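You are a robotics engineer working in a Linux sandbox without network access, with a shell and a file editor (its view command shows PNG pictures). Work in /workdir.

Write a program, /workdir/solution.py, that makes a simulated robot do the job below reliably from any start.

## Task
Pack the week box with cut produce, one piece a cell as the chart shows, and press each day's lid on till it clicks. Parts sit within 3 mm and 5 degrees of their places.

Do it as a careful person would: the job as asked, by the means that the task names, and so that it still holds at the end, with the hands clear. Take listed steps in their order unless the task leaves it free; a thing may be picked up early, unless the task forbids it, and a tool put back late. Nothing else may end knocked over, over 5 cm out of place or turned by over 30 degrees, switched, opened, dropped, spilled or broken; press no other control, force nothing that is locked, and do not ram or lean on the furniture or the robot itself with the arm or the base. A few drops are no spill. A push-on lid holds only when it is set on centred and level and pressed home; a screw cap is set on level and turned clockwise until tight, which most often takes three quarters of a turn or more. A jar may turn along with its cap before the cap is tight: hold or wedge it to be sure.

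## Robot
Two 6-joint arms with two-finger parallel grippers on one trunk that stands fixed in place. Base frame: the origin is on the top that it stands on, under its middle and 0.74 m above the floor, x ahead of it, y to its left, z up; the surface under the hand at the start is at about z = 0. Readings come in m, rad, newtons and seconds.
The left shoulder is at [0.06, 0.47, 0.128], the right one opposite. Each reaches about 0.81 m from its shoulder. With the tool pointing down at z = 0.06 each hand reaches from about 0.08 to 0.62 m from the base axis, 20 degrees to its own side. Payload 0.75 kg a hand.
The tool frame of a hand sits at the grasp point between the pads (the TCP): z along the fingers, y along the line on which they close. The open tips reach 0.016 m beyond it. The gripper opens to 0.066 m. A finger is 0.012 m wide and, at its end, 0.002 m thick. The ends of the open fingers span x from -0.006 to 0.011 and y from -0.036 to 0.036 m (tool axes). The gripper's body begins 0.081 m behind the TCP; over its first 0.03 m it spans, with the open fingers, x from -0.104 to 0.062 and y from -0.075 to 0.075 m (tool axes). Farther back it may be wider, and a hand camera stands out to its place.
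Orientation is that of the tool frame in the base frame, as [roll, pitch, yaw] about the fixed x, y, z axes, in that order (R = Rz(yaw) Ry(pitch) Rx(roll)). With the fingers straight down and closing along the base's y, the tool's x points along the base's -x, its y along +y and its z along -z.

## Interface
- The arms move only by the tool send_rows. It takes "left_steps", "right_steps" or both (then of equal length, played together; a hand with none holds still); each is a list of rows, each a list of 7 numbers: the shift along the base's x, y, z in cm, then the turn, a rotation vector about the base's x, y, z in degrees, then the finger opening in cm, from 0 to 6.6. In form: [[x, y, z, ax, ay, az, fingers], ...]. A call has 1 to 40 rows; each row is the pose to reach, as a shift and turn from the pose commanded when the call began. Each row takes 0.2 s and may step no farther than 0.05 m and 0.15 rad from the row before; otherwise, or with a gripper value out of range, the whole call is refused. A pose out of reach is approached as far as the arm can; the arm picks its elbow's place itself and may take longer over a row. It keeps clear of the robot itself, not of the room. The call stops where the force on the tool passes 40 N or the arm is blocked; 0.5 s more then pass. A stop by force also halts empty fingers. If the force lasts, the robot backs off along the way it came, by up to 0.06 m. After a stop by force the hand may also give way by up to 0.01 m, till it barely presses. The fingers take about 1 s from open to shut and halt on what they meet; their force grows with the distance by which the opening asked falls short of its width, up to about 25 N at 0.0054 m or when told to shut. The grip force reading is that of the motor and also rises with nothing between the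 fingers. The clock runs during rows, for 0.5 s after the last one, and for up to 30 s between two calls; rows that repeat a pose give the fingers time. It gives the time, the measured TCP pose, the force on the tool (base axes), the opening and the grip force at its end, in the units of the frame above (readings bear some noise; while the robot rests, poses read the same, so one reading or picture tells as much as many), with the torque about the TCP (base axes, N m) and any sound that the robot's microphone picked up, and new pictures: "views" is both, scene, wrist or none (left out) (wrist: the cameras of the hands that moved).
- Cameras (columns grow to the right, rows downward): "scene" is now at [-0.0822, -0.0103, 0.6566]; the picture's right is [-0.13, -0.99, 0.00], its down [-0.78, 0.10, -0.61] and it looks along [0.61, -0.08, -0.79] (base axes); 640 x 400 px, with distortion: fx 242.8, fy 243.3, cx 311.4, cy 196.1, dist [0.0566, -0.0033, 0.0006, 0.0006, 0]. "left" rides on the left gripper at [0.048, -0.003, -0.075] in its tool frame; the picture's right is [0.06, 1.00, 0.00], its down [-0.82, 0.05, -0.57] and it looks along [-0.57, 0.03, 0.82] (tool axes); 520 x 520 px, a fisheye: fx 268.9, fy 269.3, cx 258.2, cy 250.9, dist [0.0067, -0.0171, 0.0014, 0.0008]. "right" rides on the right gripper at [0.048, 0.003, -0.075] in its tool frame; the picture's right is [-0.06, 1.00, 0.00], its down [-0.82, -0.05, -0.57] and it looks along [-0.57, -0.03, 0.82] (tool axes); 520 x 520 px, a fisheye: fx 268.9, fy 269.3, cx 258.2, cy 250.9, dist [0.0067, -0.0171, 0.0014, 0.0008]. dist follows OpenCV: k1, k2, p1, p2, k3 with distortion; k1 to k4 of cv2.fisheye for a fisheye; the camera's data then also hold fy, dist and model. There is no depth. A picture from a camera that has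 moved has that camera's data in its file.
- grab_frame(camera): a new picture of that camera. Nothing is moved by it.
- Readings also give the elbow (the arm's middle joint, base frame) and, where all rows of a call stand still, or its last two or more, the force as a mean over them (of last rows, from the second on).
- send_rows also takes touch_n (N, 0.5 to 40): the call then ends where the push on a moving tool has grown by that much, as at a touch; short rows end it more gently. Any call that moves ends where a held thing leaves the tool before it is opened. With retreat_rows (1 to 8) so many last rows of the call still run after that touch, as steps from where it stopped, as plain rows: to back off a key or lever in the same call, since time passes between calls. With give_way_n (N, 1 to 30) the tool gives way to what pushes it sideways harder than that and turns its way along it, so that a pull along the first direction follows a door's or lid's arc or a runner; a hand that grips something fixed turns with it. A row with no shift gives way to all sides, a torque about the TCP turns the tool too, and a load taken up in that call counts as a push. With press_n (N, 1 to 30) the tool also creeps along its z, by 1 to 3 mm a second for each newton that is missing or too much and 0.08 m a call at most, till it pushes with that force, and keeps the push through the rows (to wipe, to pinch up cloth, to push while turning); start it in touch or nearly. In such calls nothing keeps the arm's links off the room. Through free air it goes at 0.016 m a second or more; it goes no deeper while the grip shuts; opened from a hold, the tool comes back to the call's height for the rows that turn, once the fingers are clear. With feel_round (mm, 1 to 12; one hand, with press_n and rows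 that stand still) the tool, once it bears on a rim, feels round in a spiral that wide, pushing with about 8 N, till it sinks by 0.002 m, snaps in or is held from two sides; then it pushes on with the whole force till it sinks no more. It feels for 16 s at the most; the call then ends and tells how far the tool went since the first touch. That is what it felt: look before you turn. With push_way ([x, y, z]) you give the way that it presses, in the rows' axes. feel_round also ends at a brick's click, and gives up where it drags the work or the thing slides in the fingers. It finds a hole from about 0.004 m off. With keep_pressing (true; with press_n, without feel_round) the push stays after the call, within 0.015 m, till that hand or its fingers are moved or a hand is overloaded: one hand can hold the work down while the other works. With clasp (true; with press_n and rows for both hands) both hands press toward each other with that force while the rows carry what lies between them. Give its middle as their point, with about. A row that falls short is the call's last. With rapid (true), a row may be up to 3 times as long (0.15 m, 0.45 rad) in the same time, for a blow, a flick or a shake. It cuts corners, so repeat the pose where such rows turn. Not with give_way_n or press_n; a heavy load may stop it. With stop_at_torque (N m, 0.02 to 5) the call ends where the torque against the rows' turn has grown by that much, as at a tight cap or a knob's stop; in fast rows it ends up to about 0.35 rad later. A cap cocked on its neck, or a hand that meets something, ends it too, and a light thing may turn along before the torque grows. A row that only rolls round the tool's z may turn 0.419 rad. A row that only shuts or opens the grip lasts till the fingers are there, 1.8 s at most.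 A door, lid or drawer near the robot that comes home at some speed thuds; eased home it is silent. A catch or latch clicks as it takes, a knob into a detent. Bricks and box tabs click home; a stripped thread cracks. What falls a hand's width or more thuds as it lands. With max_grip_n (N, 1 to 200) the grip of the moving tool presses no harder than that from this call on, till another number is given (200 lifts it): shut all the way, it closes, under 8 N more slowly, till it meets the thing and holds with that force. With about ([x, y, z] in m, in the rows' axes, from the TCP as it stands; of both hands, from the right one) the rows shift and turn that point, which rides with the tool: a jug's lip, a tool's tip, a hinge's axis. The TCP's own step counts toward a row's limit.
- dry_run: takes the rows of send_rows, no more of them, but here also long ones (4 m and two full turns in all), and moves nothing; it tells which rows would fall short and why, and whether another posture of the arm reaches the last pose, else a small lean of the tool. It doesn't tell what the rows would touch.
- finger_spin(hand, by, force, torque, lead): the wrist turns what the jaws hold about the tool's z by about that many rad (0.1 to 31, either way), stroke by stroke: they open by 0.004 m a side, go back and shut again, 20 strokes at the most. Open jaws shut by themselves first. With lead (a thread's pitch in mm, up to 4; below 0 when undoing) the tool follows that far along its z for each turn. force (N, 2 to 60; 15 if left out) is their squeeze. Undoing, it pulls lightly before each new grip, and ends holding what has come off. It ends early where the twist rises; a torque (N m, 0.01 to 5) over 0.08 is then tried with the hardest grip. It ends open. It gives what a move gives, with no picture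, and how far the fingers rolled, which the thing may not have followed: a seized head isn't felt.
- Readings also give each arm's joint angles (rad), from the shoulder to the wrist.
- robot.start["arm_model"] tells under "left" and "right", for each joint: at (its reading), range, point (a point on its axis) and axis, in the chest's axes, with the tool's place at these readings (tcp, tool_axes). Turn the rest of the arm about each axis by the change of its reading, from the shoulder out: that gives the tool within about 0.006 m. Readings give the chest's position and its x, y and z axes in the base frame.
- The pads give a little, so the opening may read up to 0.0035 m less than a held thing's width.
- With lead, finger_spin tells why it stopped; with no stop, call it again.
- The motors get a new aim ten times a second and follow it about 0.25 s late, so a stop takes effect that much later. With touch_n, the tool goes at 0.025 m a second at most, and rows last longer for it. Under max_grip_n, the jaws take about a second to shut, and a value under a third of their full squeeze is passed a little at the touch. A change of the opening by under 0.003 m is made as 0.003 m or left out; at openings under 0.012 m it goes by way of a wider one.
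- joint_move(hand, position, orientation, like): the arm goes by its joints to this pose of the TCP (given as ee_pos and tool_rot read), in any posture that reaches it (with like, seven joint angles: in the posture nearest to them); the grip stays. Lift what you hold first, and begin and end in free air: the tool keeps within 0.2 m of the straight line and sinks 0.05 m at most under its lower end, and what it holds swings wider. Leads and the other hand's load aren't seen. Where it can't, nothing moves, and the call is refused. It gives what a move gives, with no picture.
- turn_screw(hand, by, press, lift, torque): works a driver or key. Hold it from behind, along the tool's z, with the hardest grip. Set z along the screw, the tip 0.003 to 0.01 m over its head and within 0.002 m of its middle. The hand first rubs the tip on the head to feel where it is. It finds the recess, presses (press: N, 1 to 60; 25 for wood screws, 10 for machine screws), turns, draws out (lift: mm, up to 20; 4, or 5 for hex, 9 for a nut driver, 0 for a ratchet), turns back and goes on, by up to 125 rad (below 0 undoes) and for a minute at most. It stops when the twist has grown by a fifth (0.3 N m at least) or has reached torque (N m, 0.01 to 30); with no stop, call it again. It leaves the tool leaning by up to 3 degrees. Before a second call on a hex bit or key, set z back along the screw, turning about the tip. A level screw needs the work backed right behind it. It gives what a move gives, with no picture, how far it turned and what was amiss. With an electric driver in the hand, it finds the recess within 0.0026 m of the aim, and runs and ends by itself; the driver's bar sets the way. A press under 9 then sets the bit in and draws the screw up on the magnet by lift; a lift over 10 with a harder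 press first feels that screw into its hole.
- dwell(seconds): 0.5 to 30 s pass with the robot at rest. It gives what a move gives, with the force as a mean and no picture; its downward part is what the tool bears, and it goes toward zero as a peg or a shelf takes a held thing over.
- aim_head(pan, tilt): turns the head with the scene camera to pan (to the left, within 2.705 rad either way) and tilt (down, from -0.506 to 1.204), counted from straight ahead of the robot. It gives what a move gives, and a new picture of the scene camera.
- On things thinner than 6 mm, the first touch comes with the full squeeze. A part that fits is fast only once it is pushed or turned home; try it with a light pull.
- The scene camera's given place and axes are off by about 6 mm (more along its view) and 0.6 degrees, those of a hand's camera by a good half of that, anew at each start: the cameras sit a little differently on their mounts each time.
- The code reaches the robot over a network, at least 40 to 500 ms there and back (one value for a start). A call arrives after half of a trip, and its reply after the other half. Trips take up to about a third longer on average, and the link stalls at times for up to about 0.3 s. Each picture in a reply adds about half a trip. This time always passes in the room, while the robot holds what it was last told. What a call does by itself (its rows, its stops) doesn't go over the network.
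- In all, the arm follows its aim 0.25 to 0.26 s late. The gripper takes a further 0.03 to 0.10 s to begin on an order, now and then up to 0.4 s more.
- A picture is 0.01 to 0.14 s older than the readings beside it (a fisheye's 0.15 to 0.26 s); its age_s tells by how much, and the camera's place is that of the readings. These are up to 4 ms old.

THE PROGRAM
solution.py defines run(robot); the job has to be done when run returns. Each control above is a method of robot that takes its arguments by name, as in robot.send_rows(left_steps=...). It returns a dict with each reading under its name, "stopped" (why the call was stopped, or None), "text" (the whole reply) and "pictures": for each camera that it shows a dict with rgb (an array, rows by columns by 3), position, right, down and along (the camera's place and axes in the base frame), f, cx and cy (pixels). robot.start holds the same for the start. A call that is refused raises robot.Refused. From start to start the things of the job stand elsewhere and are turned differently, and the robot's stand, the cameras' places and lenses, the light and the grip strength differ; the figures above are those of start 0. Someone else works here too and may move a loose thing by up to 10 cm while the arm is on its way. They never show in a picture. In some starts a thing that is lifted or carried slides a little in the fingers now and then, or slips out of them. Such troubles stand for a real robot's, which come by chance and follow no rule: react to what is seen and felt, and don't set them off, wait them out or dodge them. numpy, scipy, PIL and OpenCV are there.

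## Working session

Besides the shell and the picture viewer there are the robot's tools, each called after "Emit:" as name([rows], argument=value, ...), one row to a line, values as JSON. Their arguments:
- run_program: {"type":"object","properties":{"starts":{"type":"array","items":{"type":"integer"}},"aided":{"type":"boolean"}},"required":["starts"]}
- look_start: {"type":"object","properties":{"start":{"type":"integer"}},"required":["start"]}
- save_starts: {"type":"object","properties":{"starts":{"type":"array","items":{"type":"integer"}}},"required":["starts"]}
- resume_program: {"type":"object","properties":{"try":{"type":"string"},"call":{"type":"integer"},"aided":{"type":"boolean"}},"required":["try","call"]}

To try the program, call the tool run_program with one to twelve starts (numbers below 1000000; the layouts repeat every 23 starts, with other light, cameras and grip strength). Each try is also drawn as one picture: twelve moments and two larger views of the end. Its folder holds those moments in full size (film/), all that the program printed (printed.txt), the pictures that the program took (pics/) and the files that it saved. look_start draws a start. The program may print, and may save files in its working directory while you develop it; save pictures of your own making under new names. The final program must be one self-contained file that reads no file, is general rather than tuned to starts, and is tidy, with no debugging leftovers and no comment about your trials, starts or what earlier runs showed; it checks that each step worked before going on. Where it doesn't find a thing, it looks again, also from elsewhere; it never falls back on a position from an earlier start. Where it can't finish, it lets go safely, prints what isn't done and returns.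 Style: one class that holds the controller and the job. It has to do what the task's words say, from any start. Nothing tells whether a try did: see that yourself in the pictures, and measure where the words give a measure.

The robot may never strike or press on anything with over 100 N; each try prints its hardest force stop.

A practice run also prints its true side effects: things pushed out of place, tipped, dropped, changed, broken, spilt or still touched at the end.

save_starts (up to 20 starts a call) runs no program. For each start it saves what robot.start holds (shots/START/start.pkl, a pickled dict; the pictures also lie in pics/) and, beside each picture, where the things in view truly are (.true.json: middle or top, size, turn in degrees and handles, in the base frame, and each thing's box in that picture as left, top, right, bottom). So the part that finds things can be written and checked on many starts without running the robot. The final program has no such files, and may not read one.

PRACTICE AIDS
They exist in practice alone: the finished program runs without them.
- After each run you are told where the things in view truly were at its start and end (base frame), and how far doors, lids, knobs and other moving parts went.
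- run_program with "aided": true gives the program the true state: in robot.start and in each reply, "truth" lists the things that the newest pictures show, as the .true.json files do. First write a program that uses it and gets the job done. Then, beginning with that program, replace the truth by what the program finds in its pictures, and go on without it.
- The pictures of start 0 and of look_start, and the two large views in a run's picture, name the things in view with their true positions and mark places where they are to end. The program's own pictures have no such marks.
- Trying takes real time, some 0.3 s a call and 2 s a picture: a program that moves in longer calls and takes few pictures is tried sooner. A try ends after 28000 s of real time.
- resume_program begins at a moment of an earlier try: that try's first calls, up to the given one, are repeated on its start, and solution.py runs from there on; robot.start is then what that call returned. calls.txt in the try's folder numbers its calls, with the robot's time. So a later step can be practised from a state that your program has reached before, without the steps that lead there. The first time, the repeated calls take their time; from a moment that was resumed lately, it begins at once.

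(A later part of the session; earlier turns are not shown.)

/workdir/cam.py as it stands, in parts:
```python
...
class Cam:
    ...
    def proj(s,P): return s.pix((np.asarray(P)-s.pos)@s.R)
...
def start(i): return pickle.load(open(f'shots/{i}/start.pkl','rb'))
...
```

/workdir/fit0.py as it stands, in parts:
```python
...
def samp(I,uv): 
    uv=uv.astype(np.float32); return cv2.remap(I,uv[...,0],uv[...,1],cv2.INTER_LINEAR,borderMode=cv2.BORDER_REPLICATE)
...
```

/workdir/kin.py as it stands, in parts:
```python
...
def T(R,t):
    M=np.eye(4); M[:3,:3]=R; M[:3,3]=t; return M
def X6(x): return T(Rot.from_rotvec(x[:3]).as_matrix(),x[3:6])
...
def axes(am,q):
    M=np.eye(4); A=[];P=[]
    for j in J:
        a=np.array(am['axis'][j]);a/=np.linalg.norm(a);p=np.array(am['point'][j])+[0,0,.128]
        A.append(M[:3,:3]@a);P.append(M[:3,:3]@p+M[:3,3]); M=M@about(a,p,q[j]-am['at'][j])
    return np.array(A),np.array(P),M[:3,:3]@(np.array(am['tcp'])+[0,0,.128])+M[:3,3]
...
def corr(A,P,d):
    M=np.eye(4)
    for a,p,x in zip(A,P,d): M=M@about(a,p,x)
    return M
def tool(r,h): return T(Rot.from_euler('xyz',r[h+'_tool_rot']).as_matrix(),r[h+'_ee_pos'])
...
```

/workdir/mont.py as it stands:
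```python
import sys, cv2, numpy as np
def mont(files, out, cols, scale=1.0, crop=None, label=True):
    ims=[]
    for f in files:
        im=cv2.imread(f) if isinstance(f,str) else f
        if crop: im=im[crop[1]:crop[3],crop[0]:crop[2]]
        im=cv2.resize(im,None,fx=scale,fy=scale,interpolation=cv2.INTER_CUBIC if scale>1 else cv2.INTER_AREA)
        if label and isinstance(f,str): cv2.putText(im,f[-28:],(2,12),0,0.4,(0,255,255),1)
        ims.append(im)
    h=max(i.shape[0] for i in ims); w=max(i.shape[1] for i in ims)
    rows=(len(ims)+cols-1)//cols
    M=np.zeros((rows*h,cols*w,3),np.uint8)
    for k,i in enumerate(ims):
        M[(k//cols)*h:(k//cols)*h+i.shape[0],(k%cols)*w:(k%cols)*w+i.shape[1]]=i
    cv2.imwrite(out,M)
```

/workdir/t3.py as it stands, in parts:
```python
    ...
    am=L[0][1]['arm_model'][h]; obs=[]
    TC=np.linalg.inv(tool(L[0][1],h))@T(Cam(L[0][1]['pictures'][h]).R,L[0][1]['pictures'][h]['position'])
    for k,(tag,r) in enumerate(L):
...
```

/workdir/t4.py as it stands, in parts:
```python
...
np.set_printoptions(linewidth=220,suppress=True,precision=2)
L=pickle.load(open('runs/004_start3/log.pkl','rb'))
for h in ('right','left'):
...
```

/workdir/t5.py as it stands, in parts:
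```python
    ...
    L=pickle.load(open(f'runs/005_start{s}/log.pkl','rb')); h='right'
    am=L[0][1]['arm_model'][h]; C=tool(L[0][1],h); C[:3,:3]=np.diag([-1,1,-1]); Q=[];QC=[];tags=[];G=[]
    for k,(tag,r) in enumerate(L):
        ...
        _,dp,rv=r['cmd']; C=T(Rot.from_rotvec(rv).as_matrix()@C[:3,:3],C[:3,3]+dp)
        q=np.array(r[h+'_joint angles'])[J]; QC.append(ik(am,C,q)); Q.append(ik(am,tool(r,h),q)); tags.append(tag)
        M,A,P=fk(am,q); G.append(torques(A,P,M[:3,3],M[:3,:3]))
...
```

View /workdir/v/a.png

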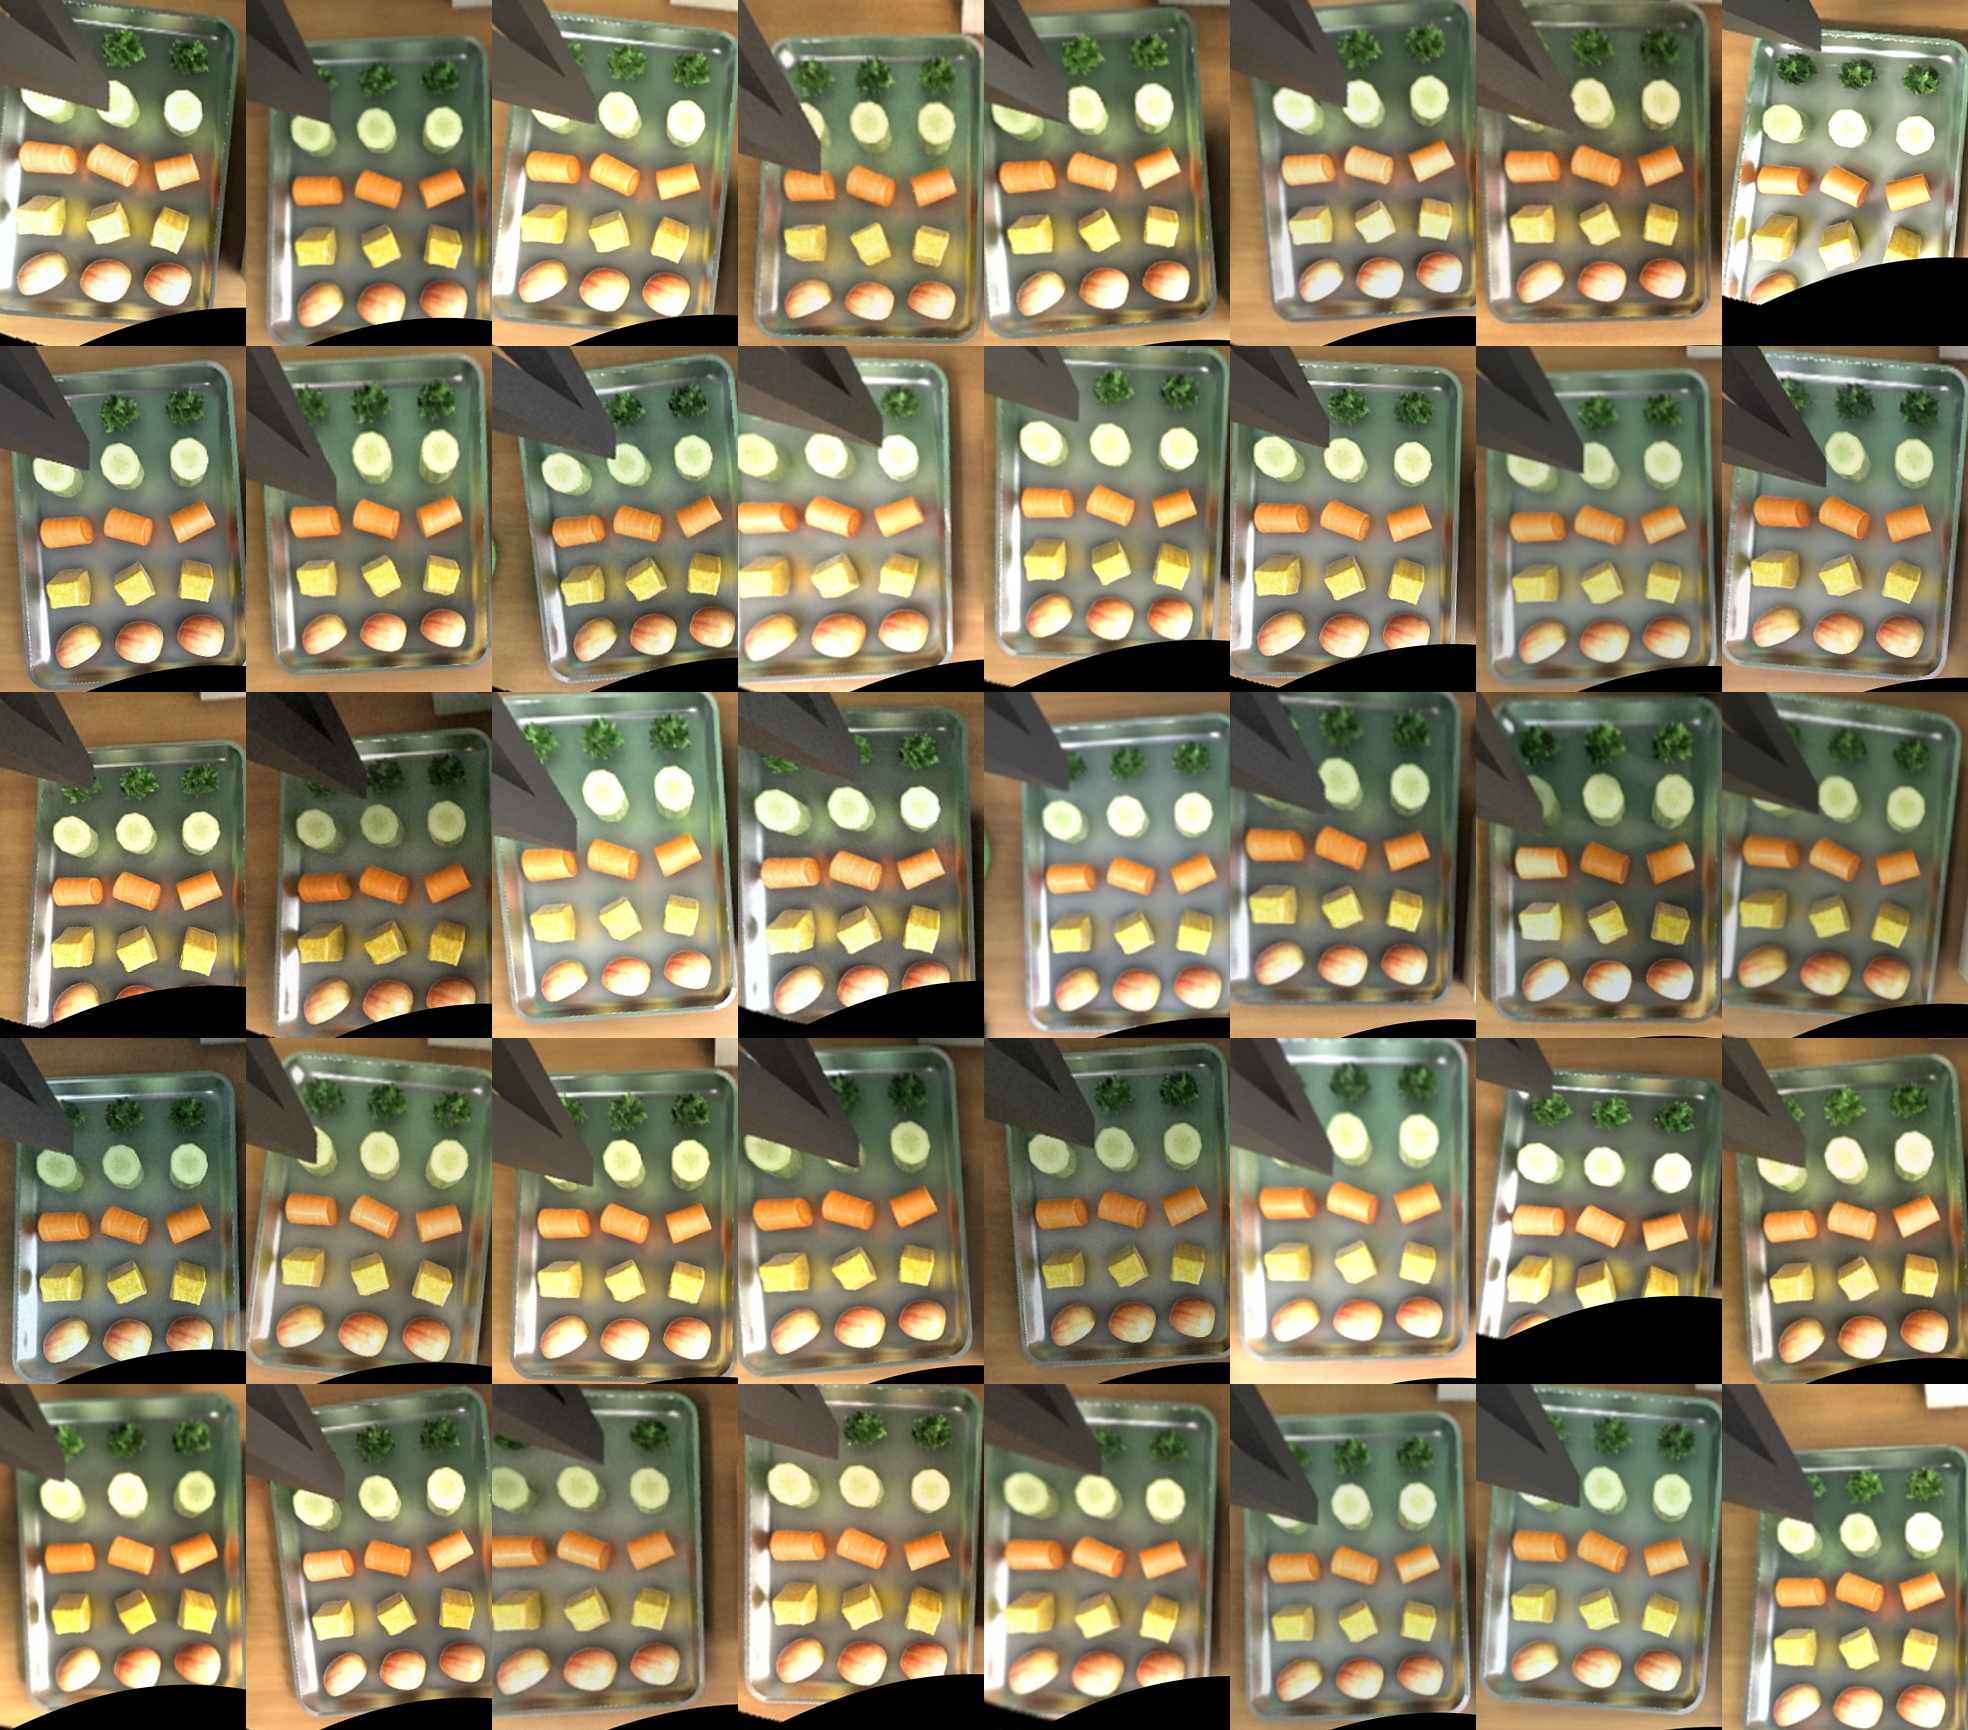

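```bash
cd /workdir; cat > t6.py <<'E'
from kin import *
from mont import mont
L=pickle.load(open('runs/004_start3/log.pkl','rb'))
X={'right':(np.radians([1.59,0.58,-0.11,-5.01,1.,2.12]),np.r_[np.radians([-.26,.09,.1]),-.00005,.00019,.00996]),'left':(np.radians([1.22,.82,.1,-3.36,-.9,2.31]),np.r_[np.radians([.18,.19,.11]),-.0012,.00307,-.00401])}
def TCf(h): return np.linalg.inv(tool(L[0][1],h))@T(Cam(L[0][1]['pictures'][h]).R,L[0][1]['pictures'][h]['position'])@X6(X[h][1])
def truecam(k,h,kk=None):
    r=L[k][1]; c=Cam(r['pictures'][h]); A,P,_=axes(L[0][1]['arm_model'][h],r[h+'_joint angles']); M=corr(A,P,X[h][0])@tool(r,h)@TCf(h); c.R=M[:3,:3]; c.pos=M[:3,3]; return c
def grid(im,x0,y0,sx,sy,res,step=.005):
    for v in np.arange(-.3,.7,step):
        u=int(round((v-x0)/res*sx)); 
        if 0<=u<im.shape[1]: im[::3,u]=(0,255,255) if abs(v/step/2-round(v/step/2))<.1 else (255,120,0); cv2.putText(im,'%d'%round(v*1000),(u,10),0,.35,(0,0,255))
        u=int(round((v-y0)/res*sy))
        if 0<=u<im.shape[0]: im[u,::3]=(0,255,255) if abs(v/step/2-round(v/step/2))<.1 else (255,120,0); cv2.putText(im,'%d'%round(v*1000),(0,u),0,.35,(0,0,255))
    return im
if __name__=='__main__':
  ims=[]
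  for k,h in ((6,'right'),(26,'right'),(41,'left')):
    r=L[k][1]; c=Cam(r['pictures'][h]); M=TCf(h); c.R=M[:3,:3]; c.pos=M[:3,3]; print(M[:3,3])
    for s in (-1,1):
        res=.00012; Z,Xg=np.meshgrid(np.arange(-.06,.024,res),np.arange(-.032,.036,res),indexing='ij')
        uv=c.proj(np.stack([Xg,Z*0+s*r[h+'_grip_width']/2,Z],-1)).astype(np.float32)
        im=cv2.remap(c.rgb[...,::-1].copy(),uv[...,0],uv[...,1],cv2.INTER_CUBIC); im=(255*(im/255.)**.6).astype(np.uint8)
        ims.append(grid(im,-.032,-.06,1,1,res))
  mont([ims[i] for i in (0,2,4,1,3,5)],'v/a.png',3)
E
python3 t6.py
```

```text
[ 0.04172073  0.00270488 -0.0671311 ]
[ 0.04172073  0.00270488 -0.0671311 ]
[ 0.04768267 -0.00289437 -0.07895547]
```

View /workdir/v/a.png

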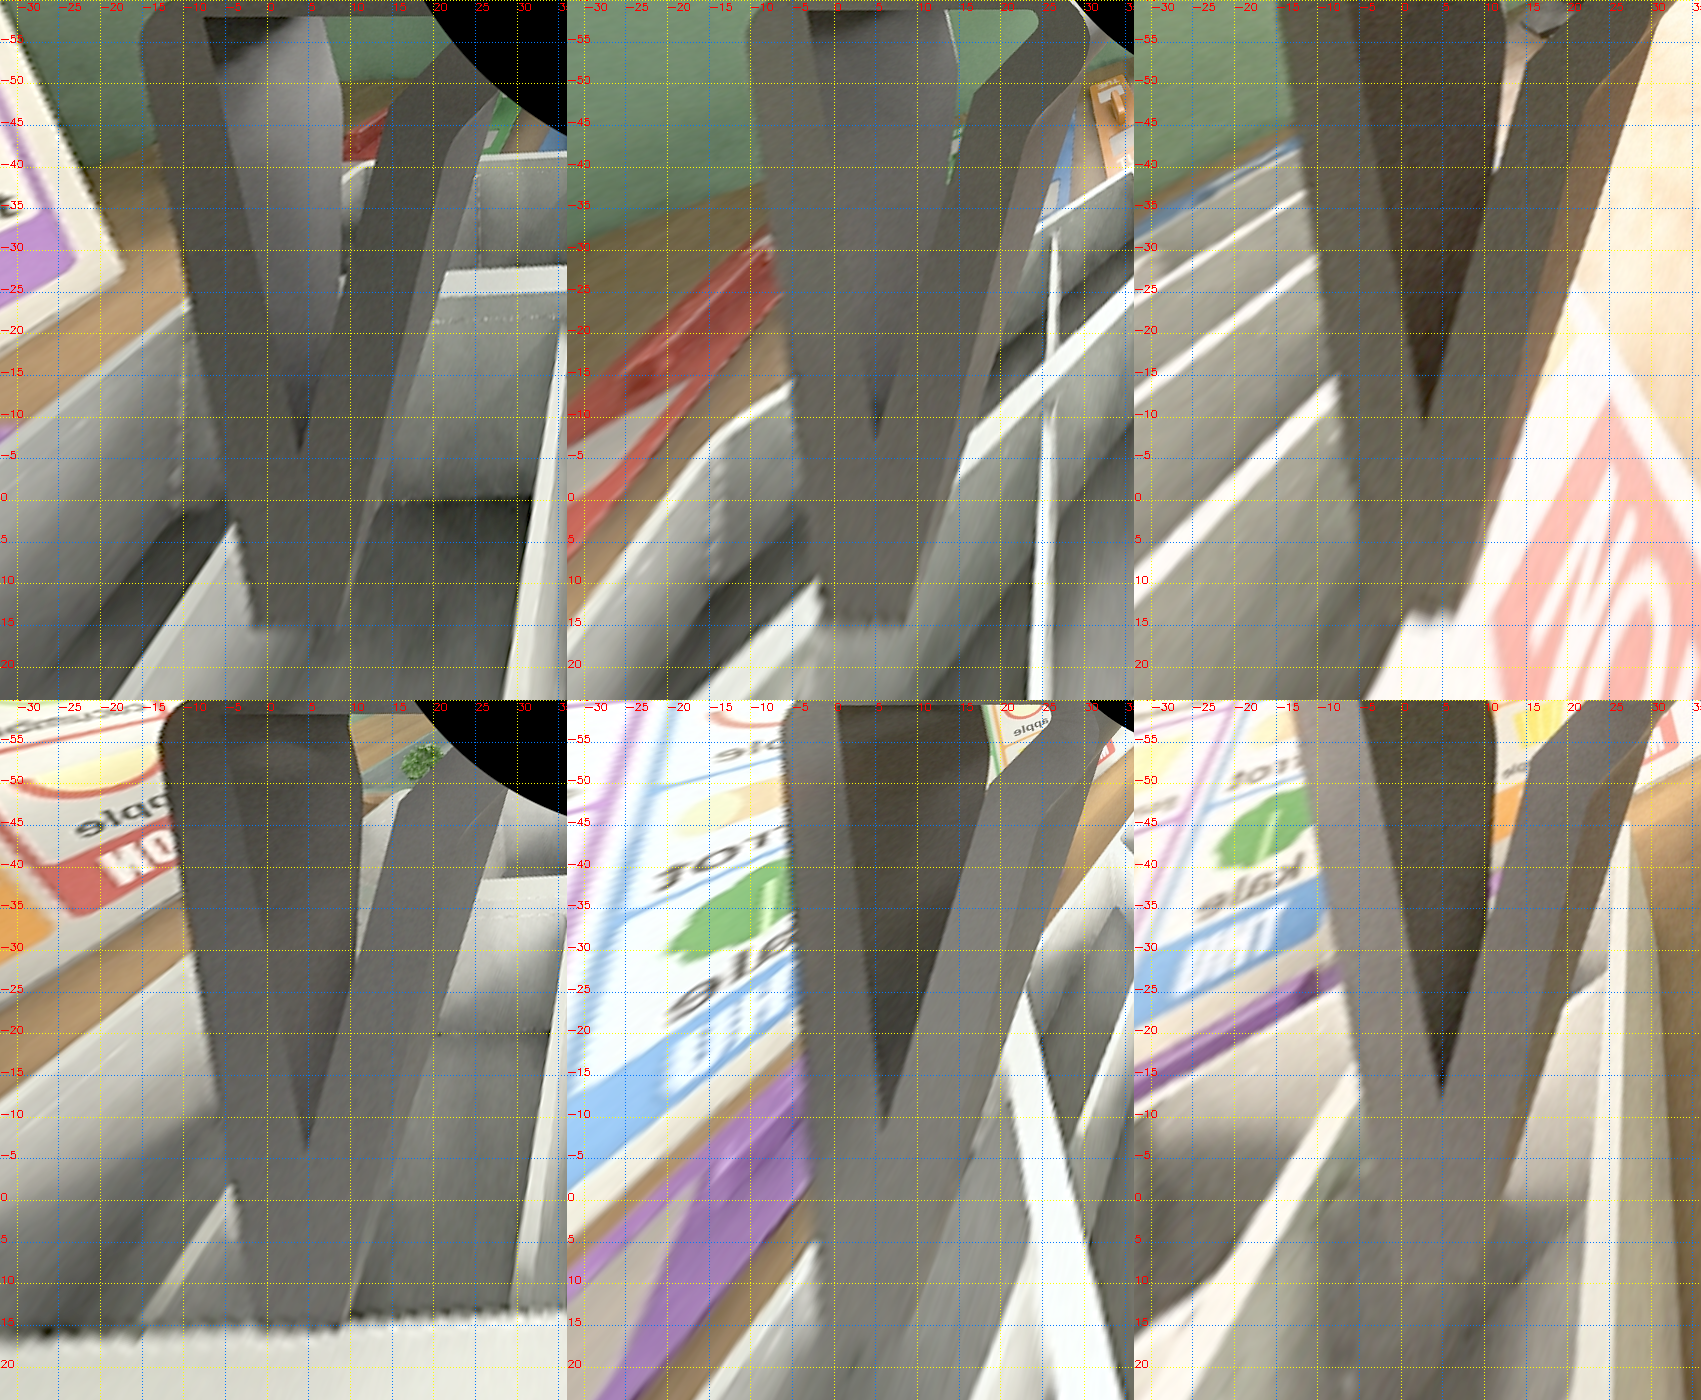

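```bash
cd /workdir; cat > t7.py <<'E'
from t6 import *
np.set_printoptions(linewidth=220,suppress=True,precision=2)
F=dict(ax=-.0045,adx=.19,ay=0.0005,ady=-.03,bx=.0125,bdx=-.3,by=.003,bdy=-.15,tz=.0152,ty=0.)
def fm(F,w):
    P=[];N=[];Tn=[]
    for s in (-1,1):
        for p,z,o in (('a',np.linspace(-.04,.012,22),-1),('b',np.linspace(-.025,.012,18),1)):
            P.append(np.c_[F[p+'x']+F[p+'dx']*z,s*(w/2+F[p+'y']+F[p+'dy']*z),z]); Tn.append(np.tile([F[p+'dx'],s*F[p+'dy'],1],(len(z),1))); N.append(np.tile([-o,0,0],(len(z),1)))
        x=np.linspace(.0005,.0065,8); P.append(np.c_[x,0*x+s*(w/2+F['ty']),0*x+F['tz']]); Tn.append(np.tile([1,0,0],(8,1))); N.append(np.tile([0,0,-1],(8,1)))
    return np.concatenate(P),np.concatenate(N).astype(float),np.concatenate(Tn).astype(float),None
def search(c,I,Q,N,Tn,sp):
    uv=c.pix(Q); tg=c.pix(Q+1e-4*Tn)-uv; n=np.c_[tg[:,1],-tg[:,0]]; n/=np.linalg.norm(n,axis=1,keepdims=True)+1e-12
    n*=np.sign(((c.pix(Q+1e-4*N)-uv)*n).sum(1))[:,None]
    s=np.arange(-np.ceil(sp*2.5)-1,np.ceil(sp*2.5)+1.01,.5); pr=samp(I,uv[:,None]+s[None,:,None]*n[:,None]); g=pr[:,:-2]-pr[:,2:]; s=s[1:-1]
    sc=np.minimum(g,.25)*np.exp(-.5*(s/sp)**2); pk=np.zeros_like(g,bool); pk[:,1:-1]=(g[:,1:-1]>=g[:,:-2])&(g[:,1:-1]>g[:,2:])
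    k=np.clip(np.argmax(sc*pk,1),1,len(s)-2); i=np.arange(len(k)); a,b,d=g[i,k-1],g[i,k],g[i,k+1]
    return uv,n,s[k]+.5*np.clip(.5*(a-d)/np.minimum(a-2*b+d,-1e-6),-1,1),pk[i,k]*np.clip((b-.03)/.1,0,1)
groups=[]
for i in range(40):
    d=start(i)
    for h in ('left','right'):
        c=Cam(d['pictures'][h]); groups.append(dict(name=(i,h),TC=np.linalg.inv(tool(d,h))@T(c.R,c.pos),x=np.zeros(6),v=[(c,d[h+'_grip_width'])]))
for h in ('left','right'):
    g=groups[6+(h=='right')]
    for k,(tag,r) in enumerate(L):
        if h in r['pictures'] and r[h+'_grip_width']>.01 and (k%3==0 or 'grip' in tag): g['v']+=[(Cam(r['pictures'][h]),r[h+'_grip_width'])]*(3 if 'grip' in tag else 1)
for g in groups: g['I']=[cv2.GaussianBlur(np.log(c.rgb.max(2).astype(np.float32)+40),(0,0),.7) for c,w in g['v']]
keys=list(F); S0=np.diag(1/np.array([.005]*3+[.003,.003,.006])**2)
def cq(g,x,P): M=np.linalg.inv(g['TC']@X6(x)); return P@M[:3,:3].T+M[:3,3],M[:3,:3]
for it,sp in enumerate([14,10,8,5,4,3,3,2,2,2,2,2]):
    H=np.diag([1/.003**2,1/.2**2]*4+[1/.003**2]*2); b=np.zeros(len(keys)); rs=[]
    for g in groups:
        Js=[];As=[];offs=[];ws=[]
        for (c,w),I in zip(g['v'],g['I']):
            P,N,Tn,_=fm(F,w); Q,R=cq(g,g['x'],P); uv,n,off,w0=search(c,I,Q,N@R.T,Tn@R.T,sp)
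            Js.append(np.stack([((c.pix(cq(g,g['x']+1e-5*e,P)[0])-uv)*n).sum(1)/1e-5 for e in np.eye(6)],1))
            As.append(np.stack([((c.pix(cq(g,g['x'],fm({**F,k:F[k]+1e-5},w)[0])[0])-uv)*n).sum(1)/1e-5 for k in keys],1)); offs.append(off); ws.append(w0)
        Jm,A,off,w0=map(np.concatenate,(Js,As,offs,ws)); x=np.zeros(6)
        for _ in range(8):
            r=off-Jm@x; w=w0/(1+(r/(sp*.4))**2)**2*.3; Hx=Jm.T@(Jm*w[:,None])+S0; x=np.linalg.solve(Hx,Jm.T@(w*off)-S0@g['x'])
        g['x']=g['x']+x; r=off-Jm@x; C=Jm.T@(A*w[:,None]); H+=A.T@(A*w[:,None])-C.T@np.linalg.solve(Hx,C); b+=A.T@(w*r); g['sc']=(w0*(abs(r)<1)).mean(); rs.append(np.sqrt((w*r*r).sum()/w.sum()))
    if it>1:
        for k,x in zip(keys,np.linalg.solve(H,b)): F[k]+=x
    print(np.mean(rs).round(2),{k:round(float(v),4) for k,v in F.items()})
Xs=np.array([g['x'] for g in groups])*[57,57,57,1e3,1e3,1e3]; print(Xs.mean(0),Xs.std(0),Xs[6:8],np.sort([g['sc'] for g in groups])[:12], abs(Xs).max(0))
print(np.array([g['TC'][:3,3] for g in groups[:10]])*1000)
E
time python3 t7.py
```

```text
1.41 {'ax': -0.0045, 'adx': 0.19, 'ay': 0.0005, 'ady': -0.03, 'bx': 0.0125, 'bdx': -0.3, 'by': 0.003, 'bdy': -0.15, 'tz': 0.0152, 'ty': 0.0}
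1.06 {'ax': -0.0045, 'adx': 0.19, 'ay': 0.0005, 'ady': -0.03, 'bx': 0.0125, 'bdx': -0.3, 'by': 0.003, 'bdy': -0.15, 'tz': 0.0152, 'ty': 0.0}
0.93 {'ax': -0.0059, 'adx': 0.2863, 'ay': 0.0011, 'ady': -0.0648, 'bx': 0.0129, 'bdx': -0.2499, 'by': 0.006, 'bdy': -0.2907, 'tz': 0.0165, 'ty': -0.0001}
0.41 {'ax': -0.0066, 'adx': 0.3397, 'ay': 0.0014, 'ady': -0.0896, 'bx': 0.0123, 'bdx': -0.2155, 'by': 0.0081, 'bdy': -0.3934, 'tz': 0.0162, 'ty': -0.0001}
0.31 {'ax': -0.0069, 'adx': 0.3619, 'ay': 0.0015, 'ady': -0.1007, 'bx': 0.012, 'bdx': -0.2021, 'by': 0.0089, 'bdy': -0.4299, 'tz': 0.0163, 'ty': -0.0001}
0.26 {'ax': -0.007, 'adx': 0.3666, 'ay': 0.0015, 'ady': -0.1031, 'bx': 0.012, 'bdx': -0.1989, 'by': 0.009, 'bdy': -0.4383, 'tz': 0.0163, 'ty': -0.0001}
0.26 {'ax': -0.007, 'adx': 0.3666, 'ay': 0.0016, 'ady': -0.1031, 'bx': 0.0119, 'bdx': -0.1986, 'by': 0.009, 'bdy': -0.4392, 'tz': 0.0163, 'ty': -0.0001}
0.23 {'ax': -0.0069, 'adx': 0.3678, 'ay': 0.0015, 'ady': -0.1036, 'bx': 0.0119, 'bdx': -0.1976, 'by': 0.0089, 'bdy': -0.4424, 'tz': 0.0162, 'ty': -0.0001}
0.22 {'ax': -0.0069, 'adx': 0.3676, 'ay': 0.0015, 'ady': -0.1036, 'bx': 0.0119, 'bdx': -0.1982, 'by': 0.009, 'bdy': -0.4396, 'tz': 0.0162, 'ty': -0.0001}
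0.22 {'ax': -0.007, 'adx': 0.3667, 'ay': 0.0015, 'ady': -0.1032, 'bx': 0.0119, 'bdx': -0.1983, 'by': 0.009, 'bdy': -0.4395, 'tz': 0.0162, 'ty': -0.0001}
0.22 {'ax': -0.0069, 'adx': 0.3673, 'ay': 0.0015, 'ady': -0.1034, 'bx': 0.0119, 'bdx': -0.1986, 'by': 0.009, 'bdy': -0.4385, 'tz': 0.0162, 'ty': -0.0001}
0.22 {'ax': -0.007, 'adx': 0.3669, 'ay': 0.0015, 'ady': -0.1032, 'bx': 0.0119, 'bdx': -0.1981, 'by': 0.009, 'bdy': -0.4404, 'tz': 0.0162, 'ty': -0.0001}
[ 0.    0.02  0.03  0.19  0.   -0.01] [0.06 0.07 0.12 2.17 2.03 3.71] [[-0.08  0.31  0.09 -2.32 -1.16 -0.3 ]
 [-0.25 -0.23  0.45  0.46 -0.44 10.43]] [0.4  0.44 0.47 0.52 0.54 0.55 0.56 0.56 0.57 0.57 0.58 0.59] [ 0.25  0.31  0.45  5.1   4.57 10.43]
[[ 48.83  -3.72 -73.83]
 [ 48.52   3.17 -75.21]
 [ 48.54  -4.24 -73.63]
 [ 48.46   2.73 -74.8 ]
 [ 48.75  -1.91 -73.89]
 [ 47.59   3.37 -75.26]
 [ 47.96  -1.72 -73.91]
 [ 47.59   3.12 -75.17]
 [ 47.64  -4.16 -73.74]
 [ 48.21   2.92 -75.32]]
real	0m6.250s
user	0m5.893s
sys	0m0.385s
```

```bash
cd /workdir; cat > t8.py <<'E'
from t6 import *
ims=[]
for z in (.009,.028):
  for k in (31,33):
    c=truecam(k,'right'); res=.00025
    Y,Xg=np.meshgrid(np.arange(-.55,-.32,res),np.arange(.275,.365,res),indexing='xy')
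    uv=c.proj(np.stack([Xg,Y,Y*0+z],-1)).astype(np.float32)
    im=cv2.remap(c.rgb[...,::-1].copy(),uv[...,0],uv[...,1],cv2.INTER_CUBIC); im=(255*(im/255.)**.7).astype(np.uint8)
    for v in np.arange(-.55,-.32,.01): u=int(round((v+.55)/res)); im[::4,u]=(0,255,255); cv2.putText(im,'%d'%round(-v*1000),(u,10),0,.35,(0,0,255))
    for v in np.arange(.28,.365,.01): u=int(round((v-.275)/res)); im[u,::4]=(0,255,255); cv2.putText(im,'%d'%round(v*1000),(0,u),0,.35,(0,0,255))
    ims.append(im); print(c.pos)
mont(ims,'v/a.png',2)
E
python3 t8.py
```

```text
[ 0.30632871 -0.42347278  0.18635848]
[ 0.35058528 -0.46425158  0.14057349]
[ 0.30632871 -0.42347278  0.18635848]
[ 0.35058528 -0.46425158  0.14057349]
```

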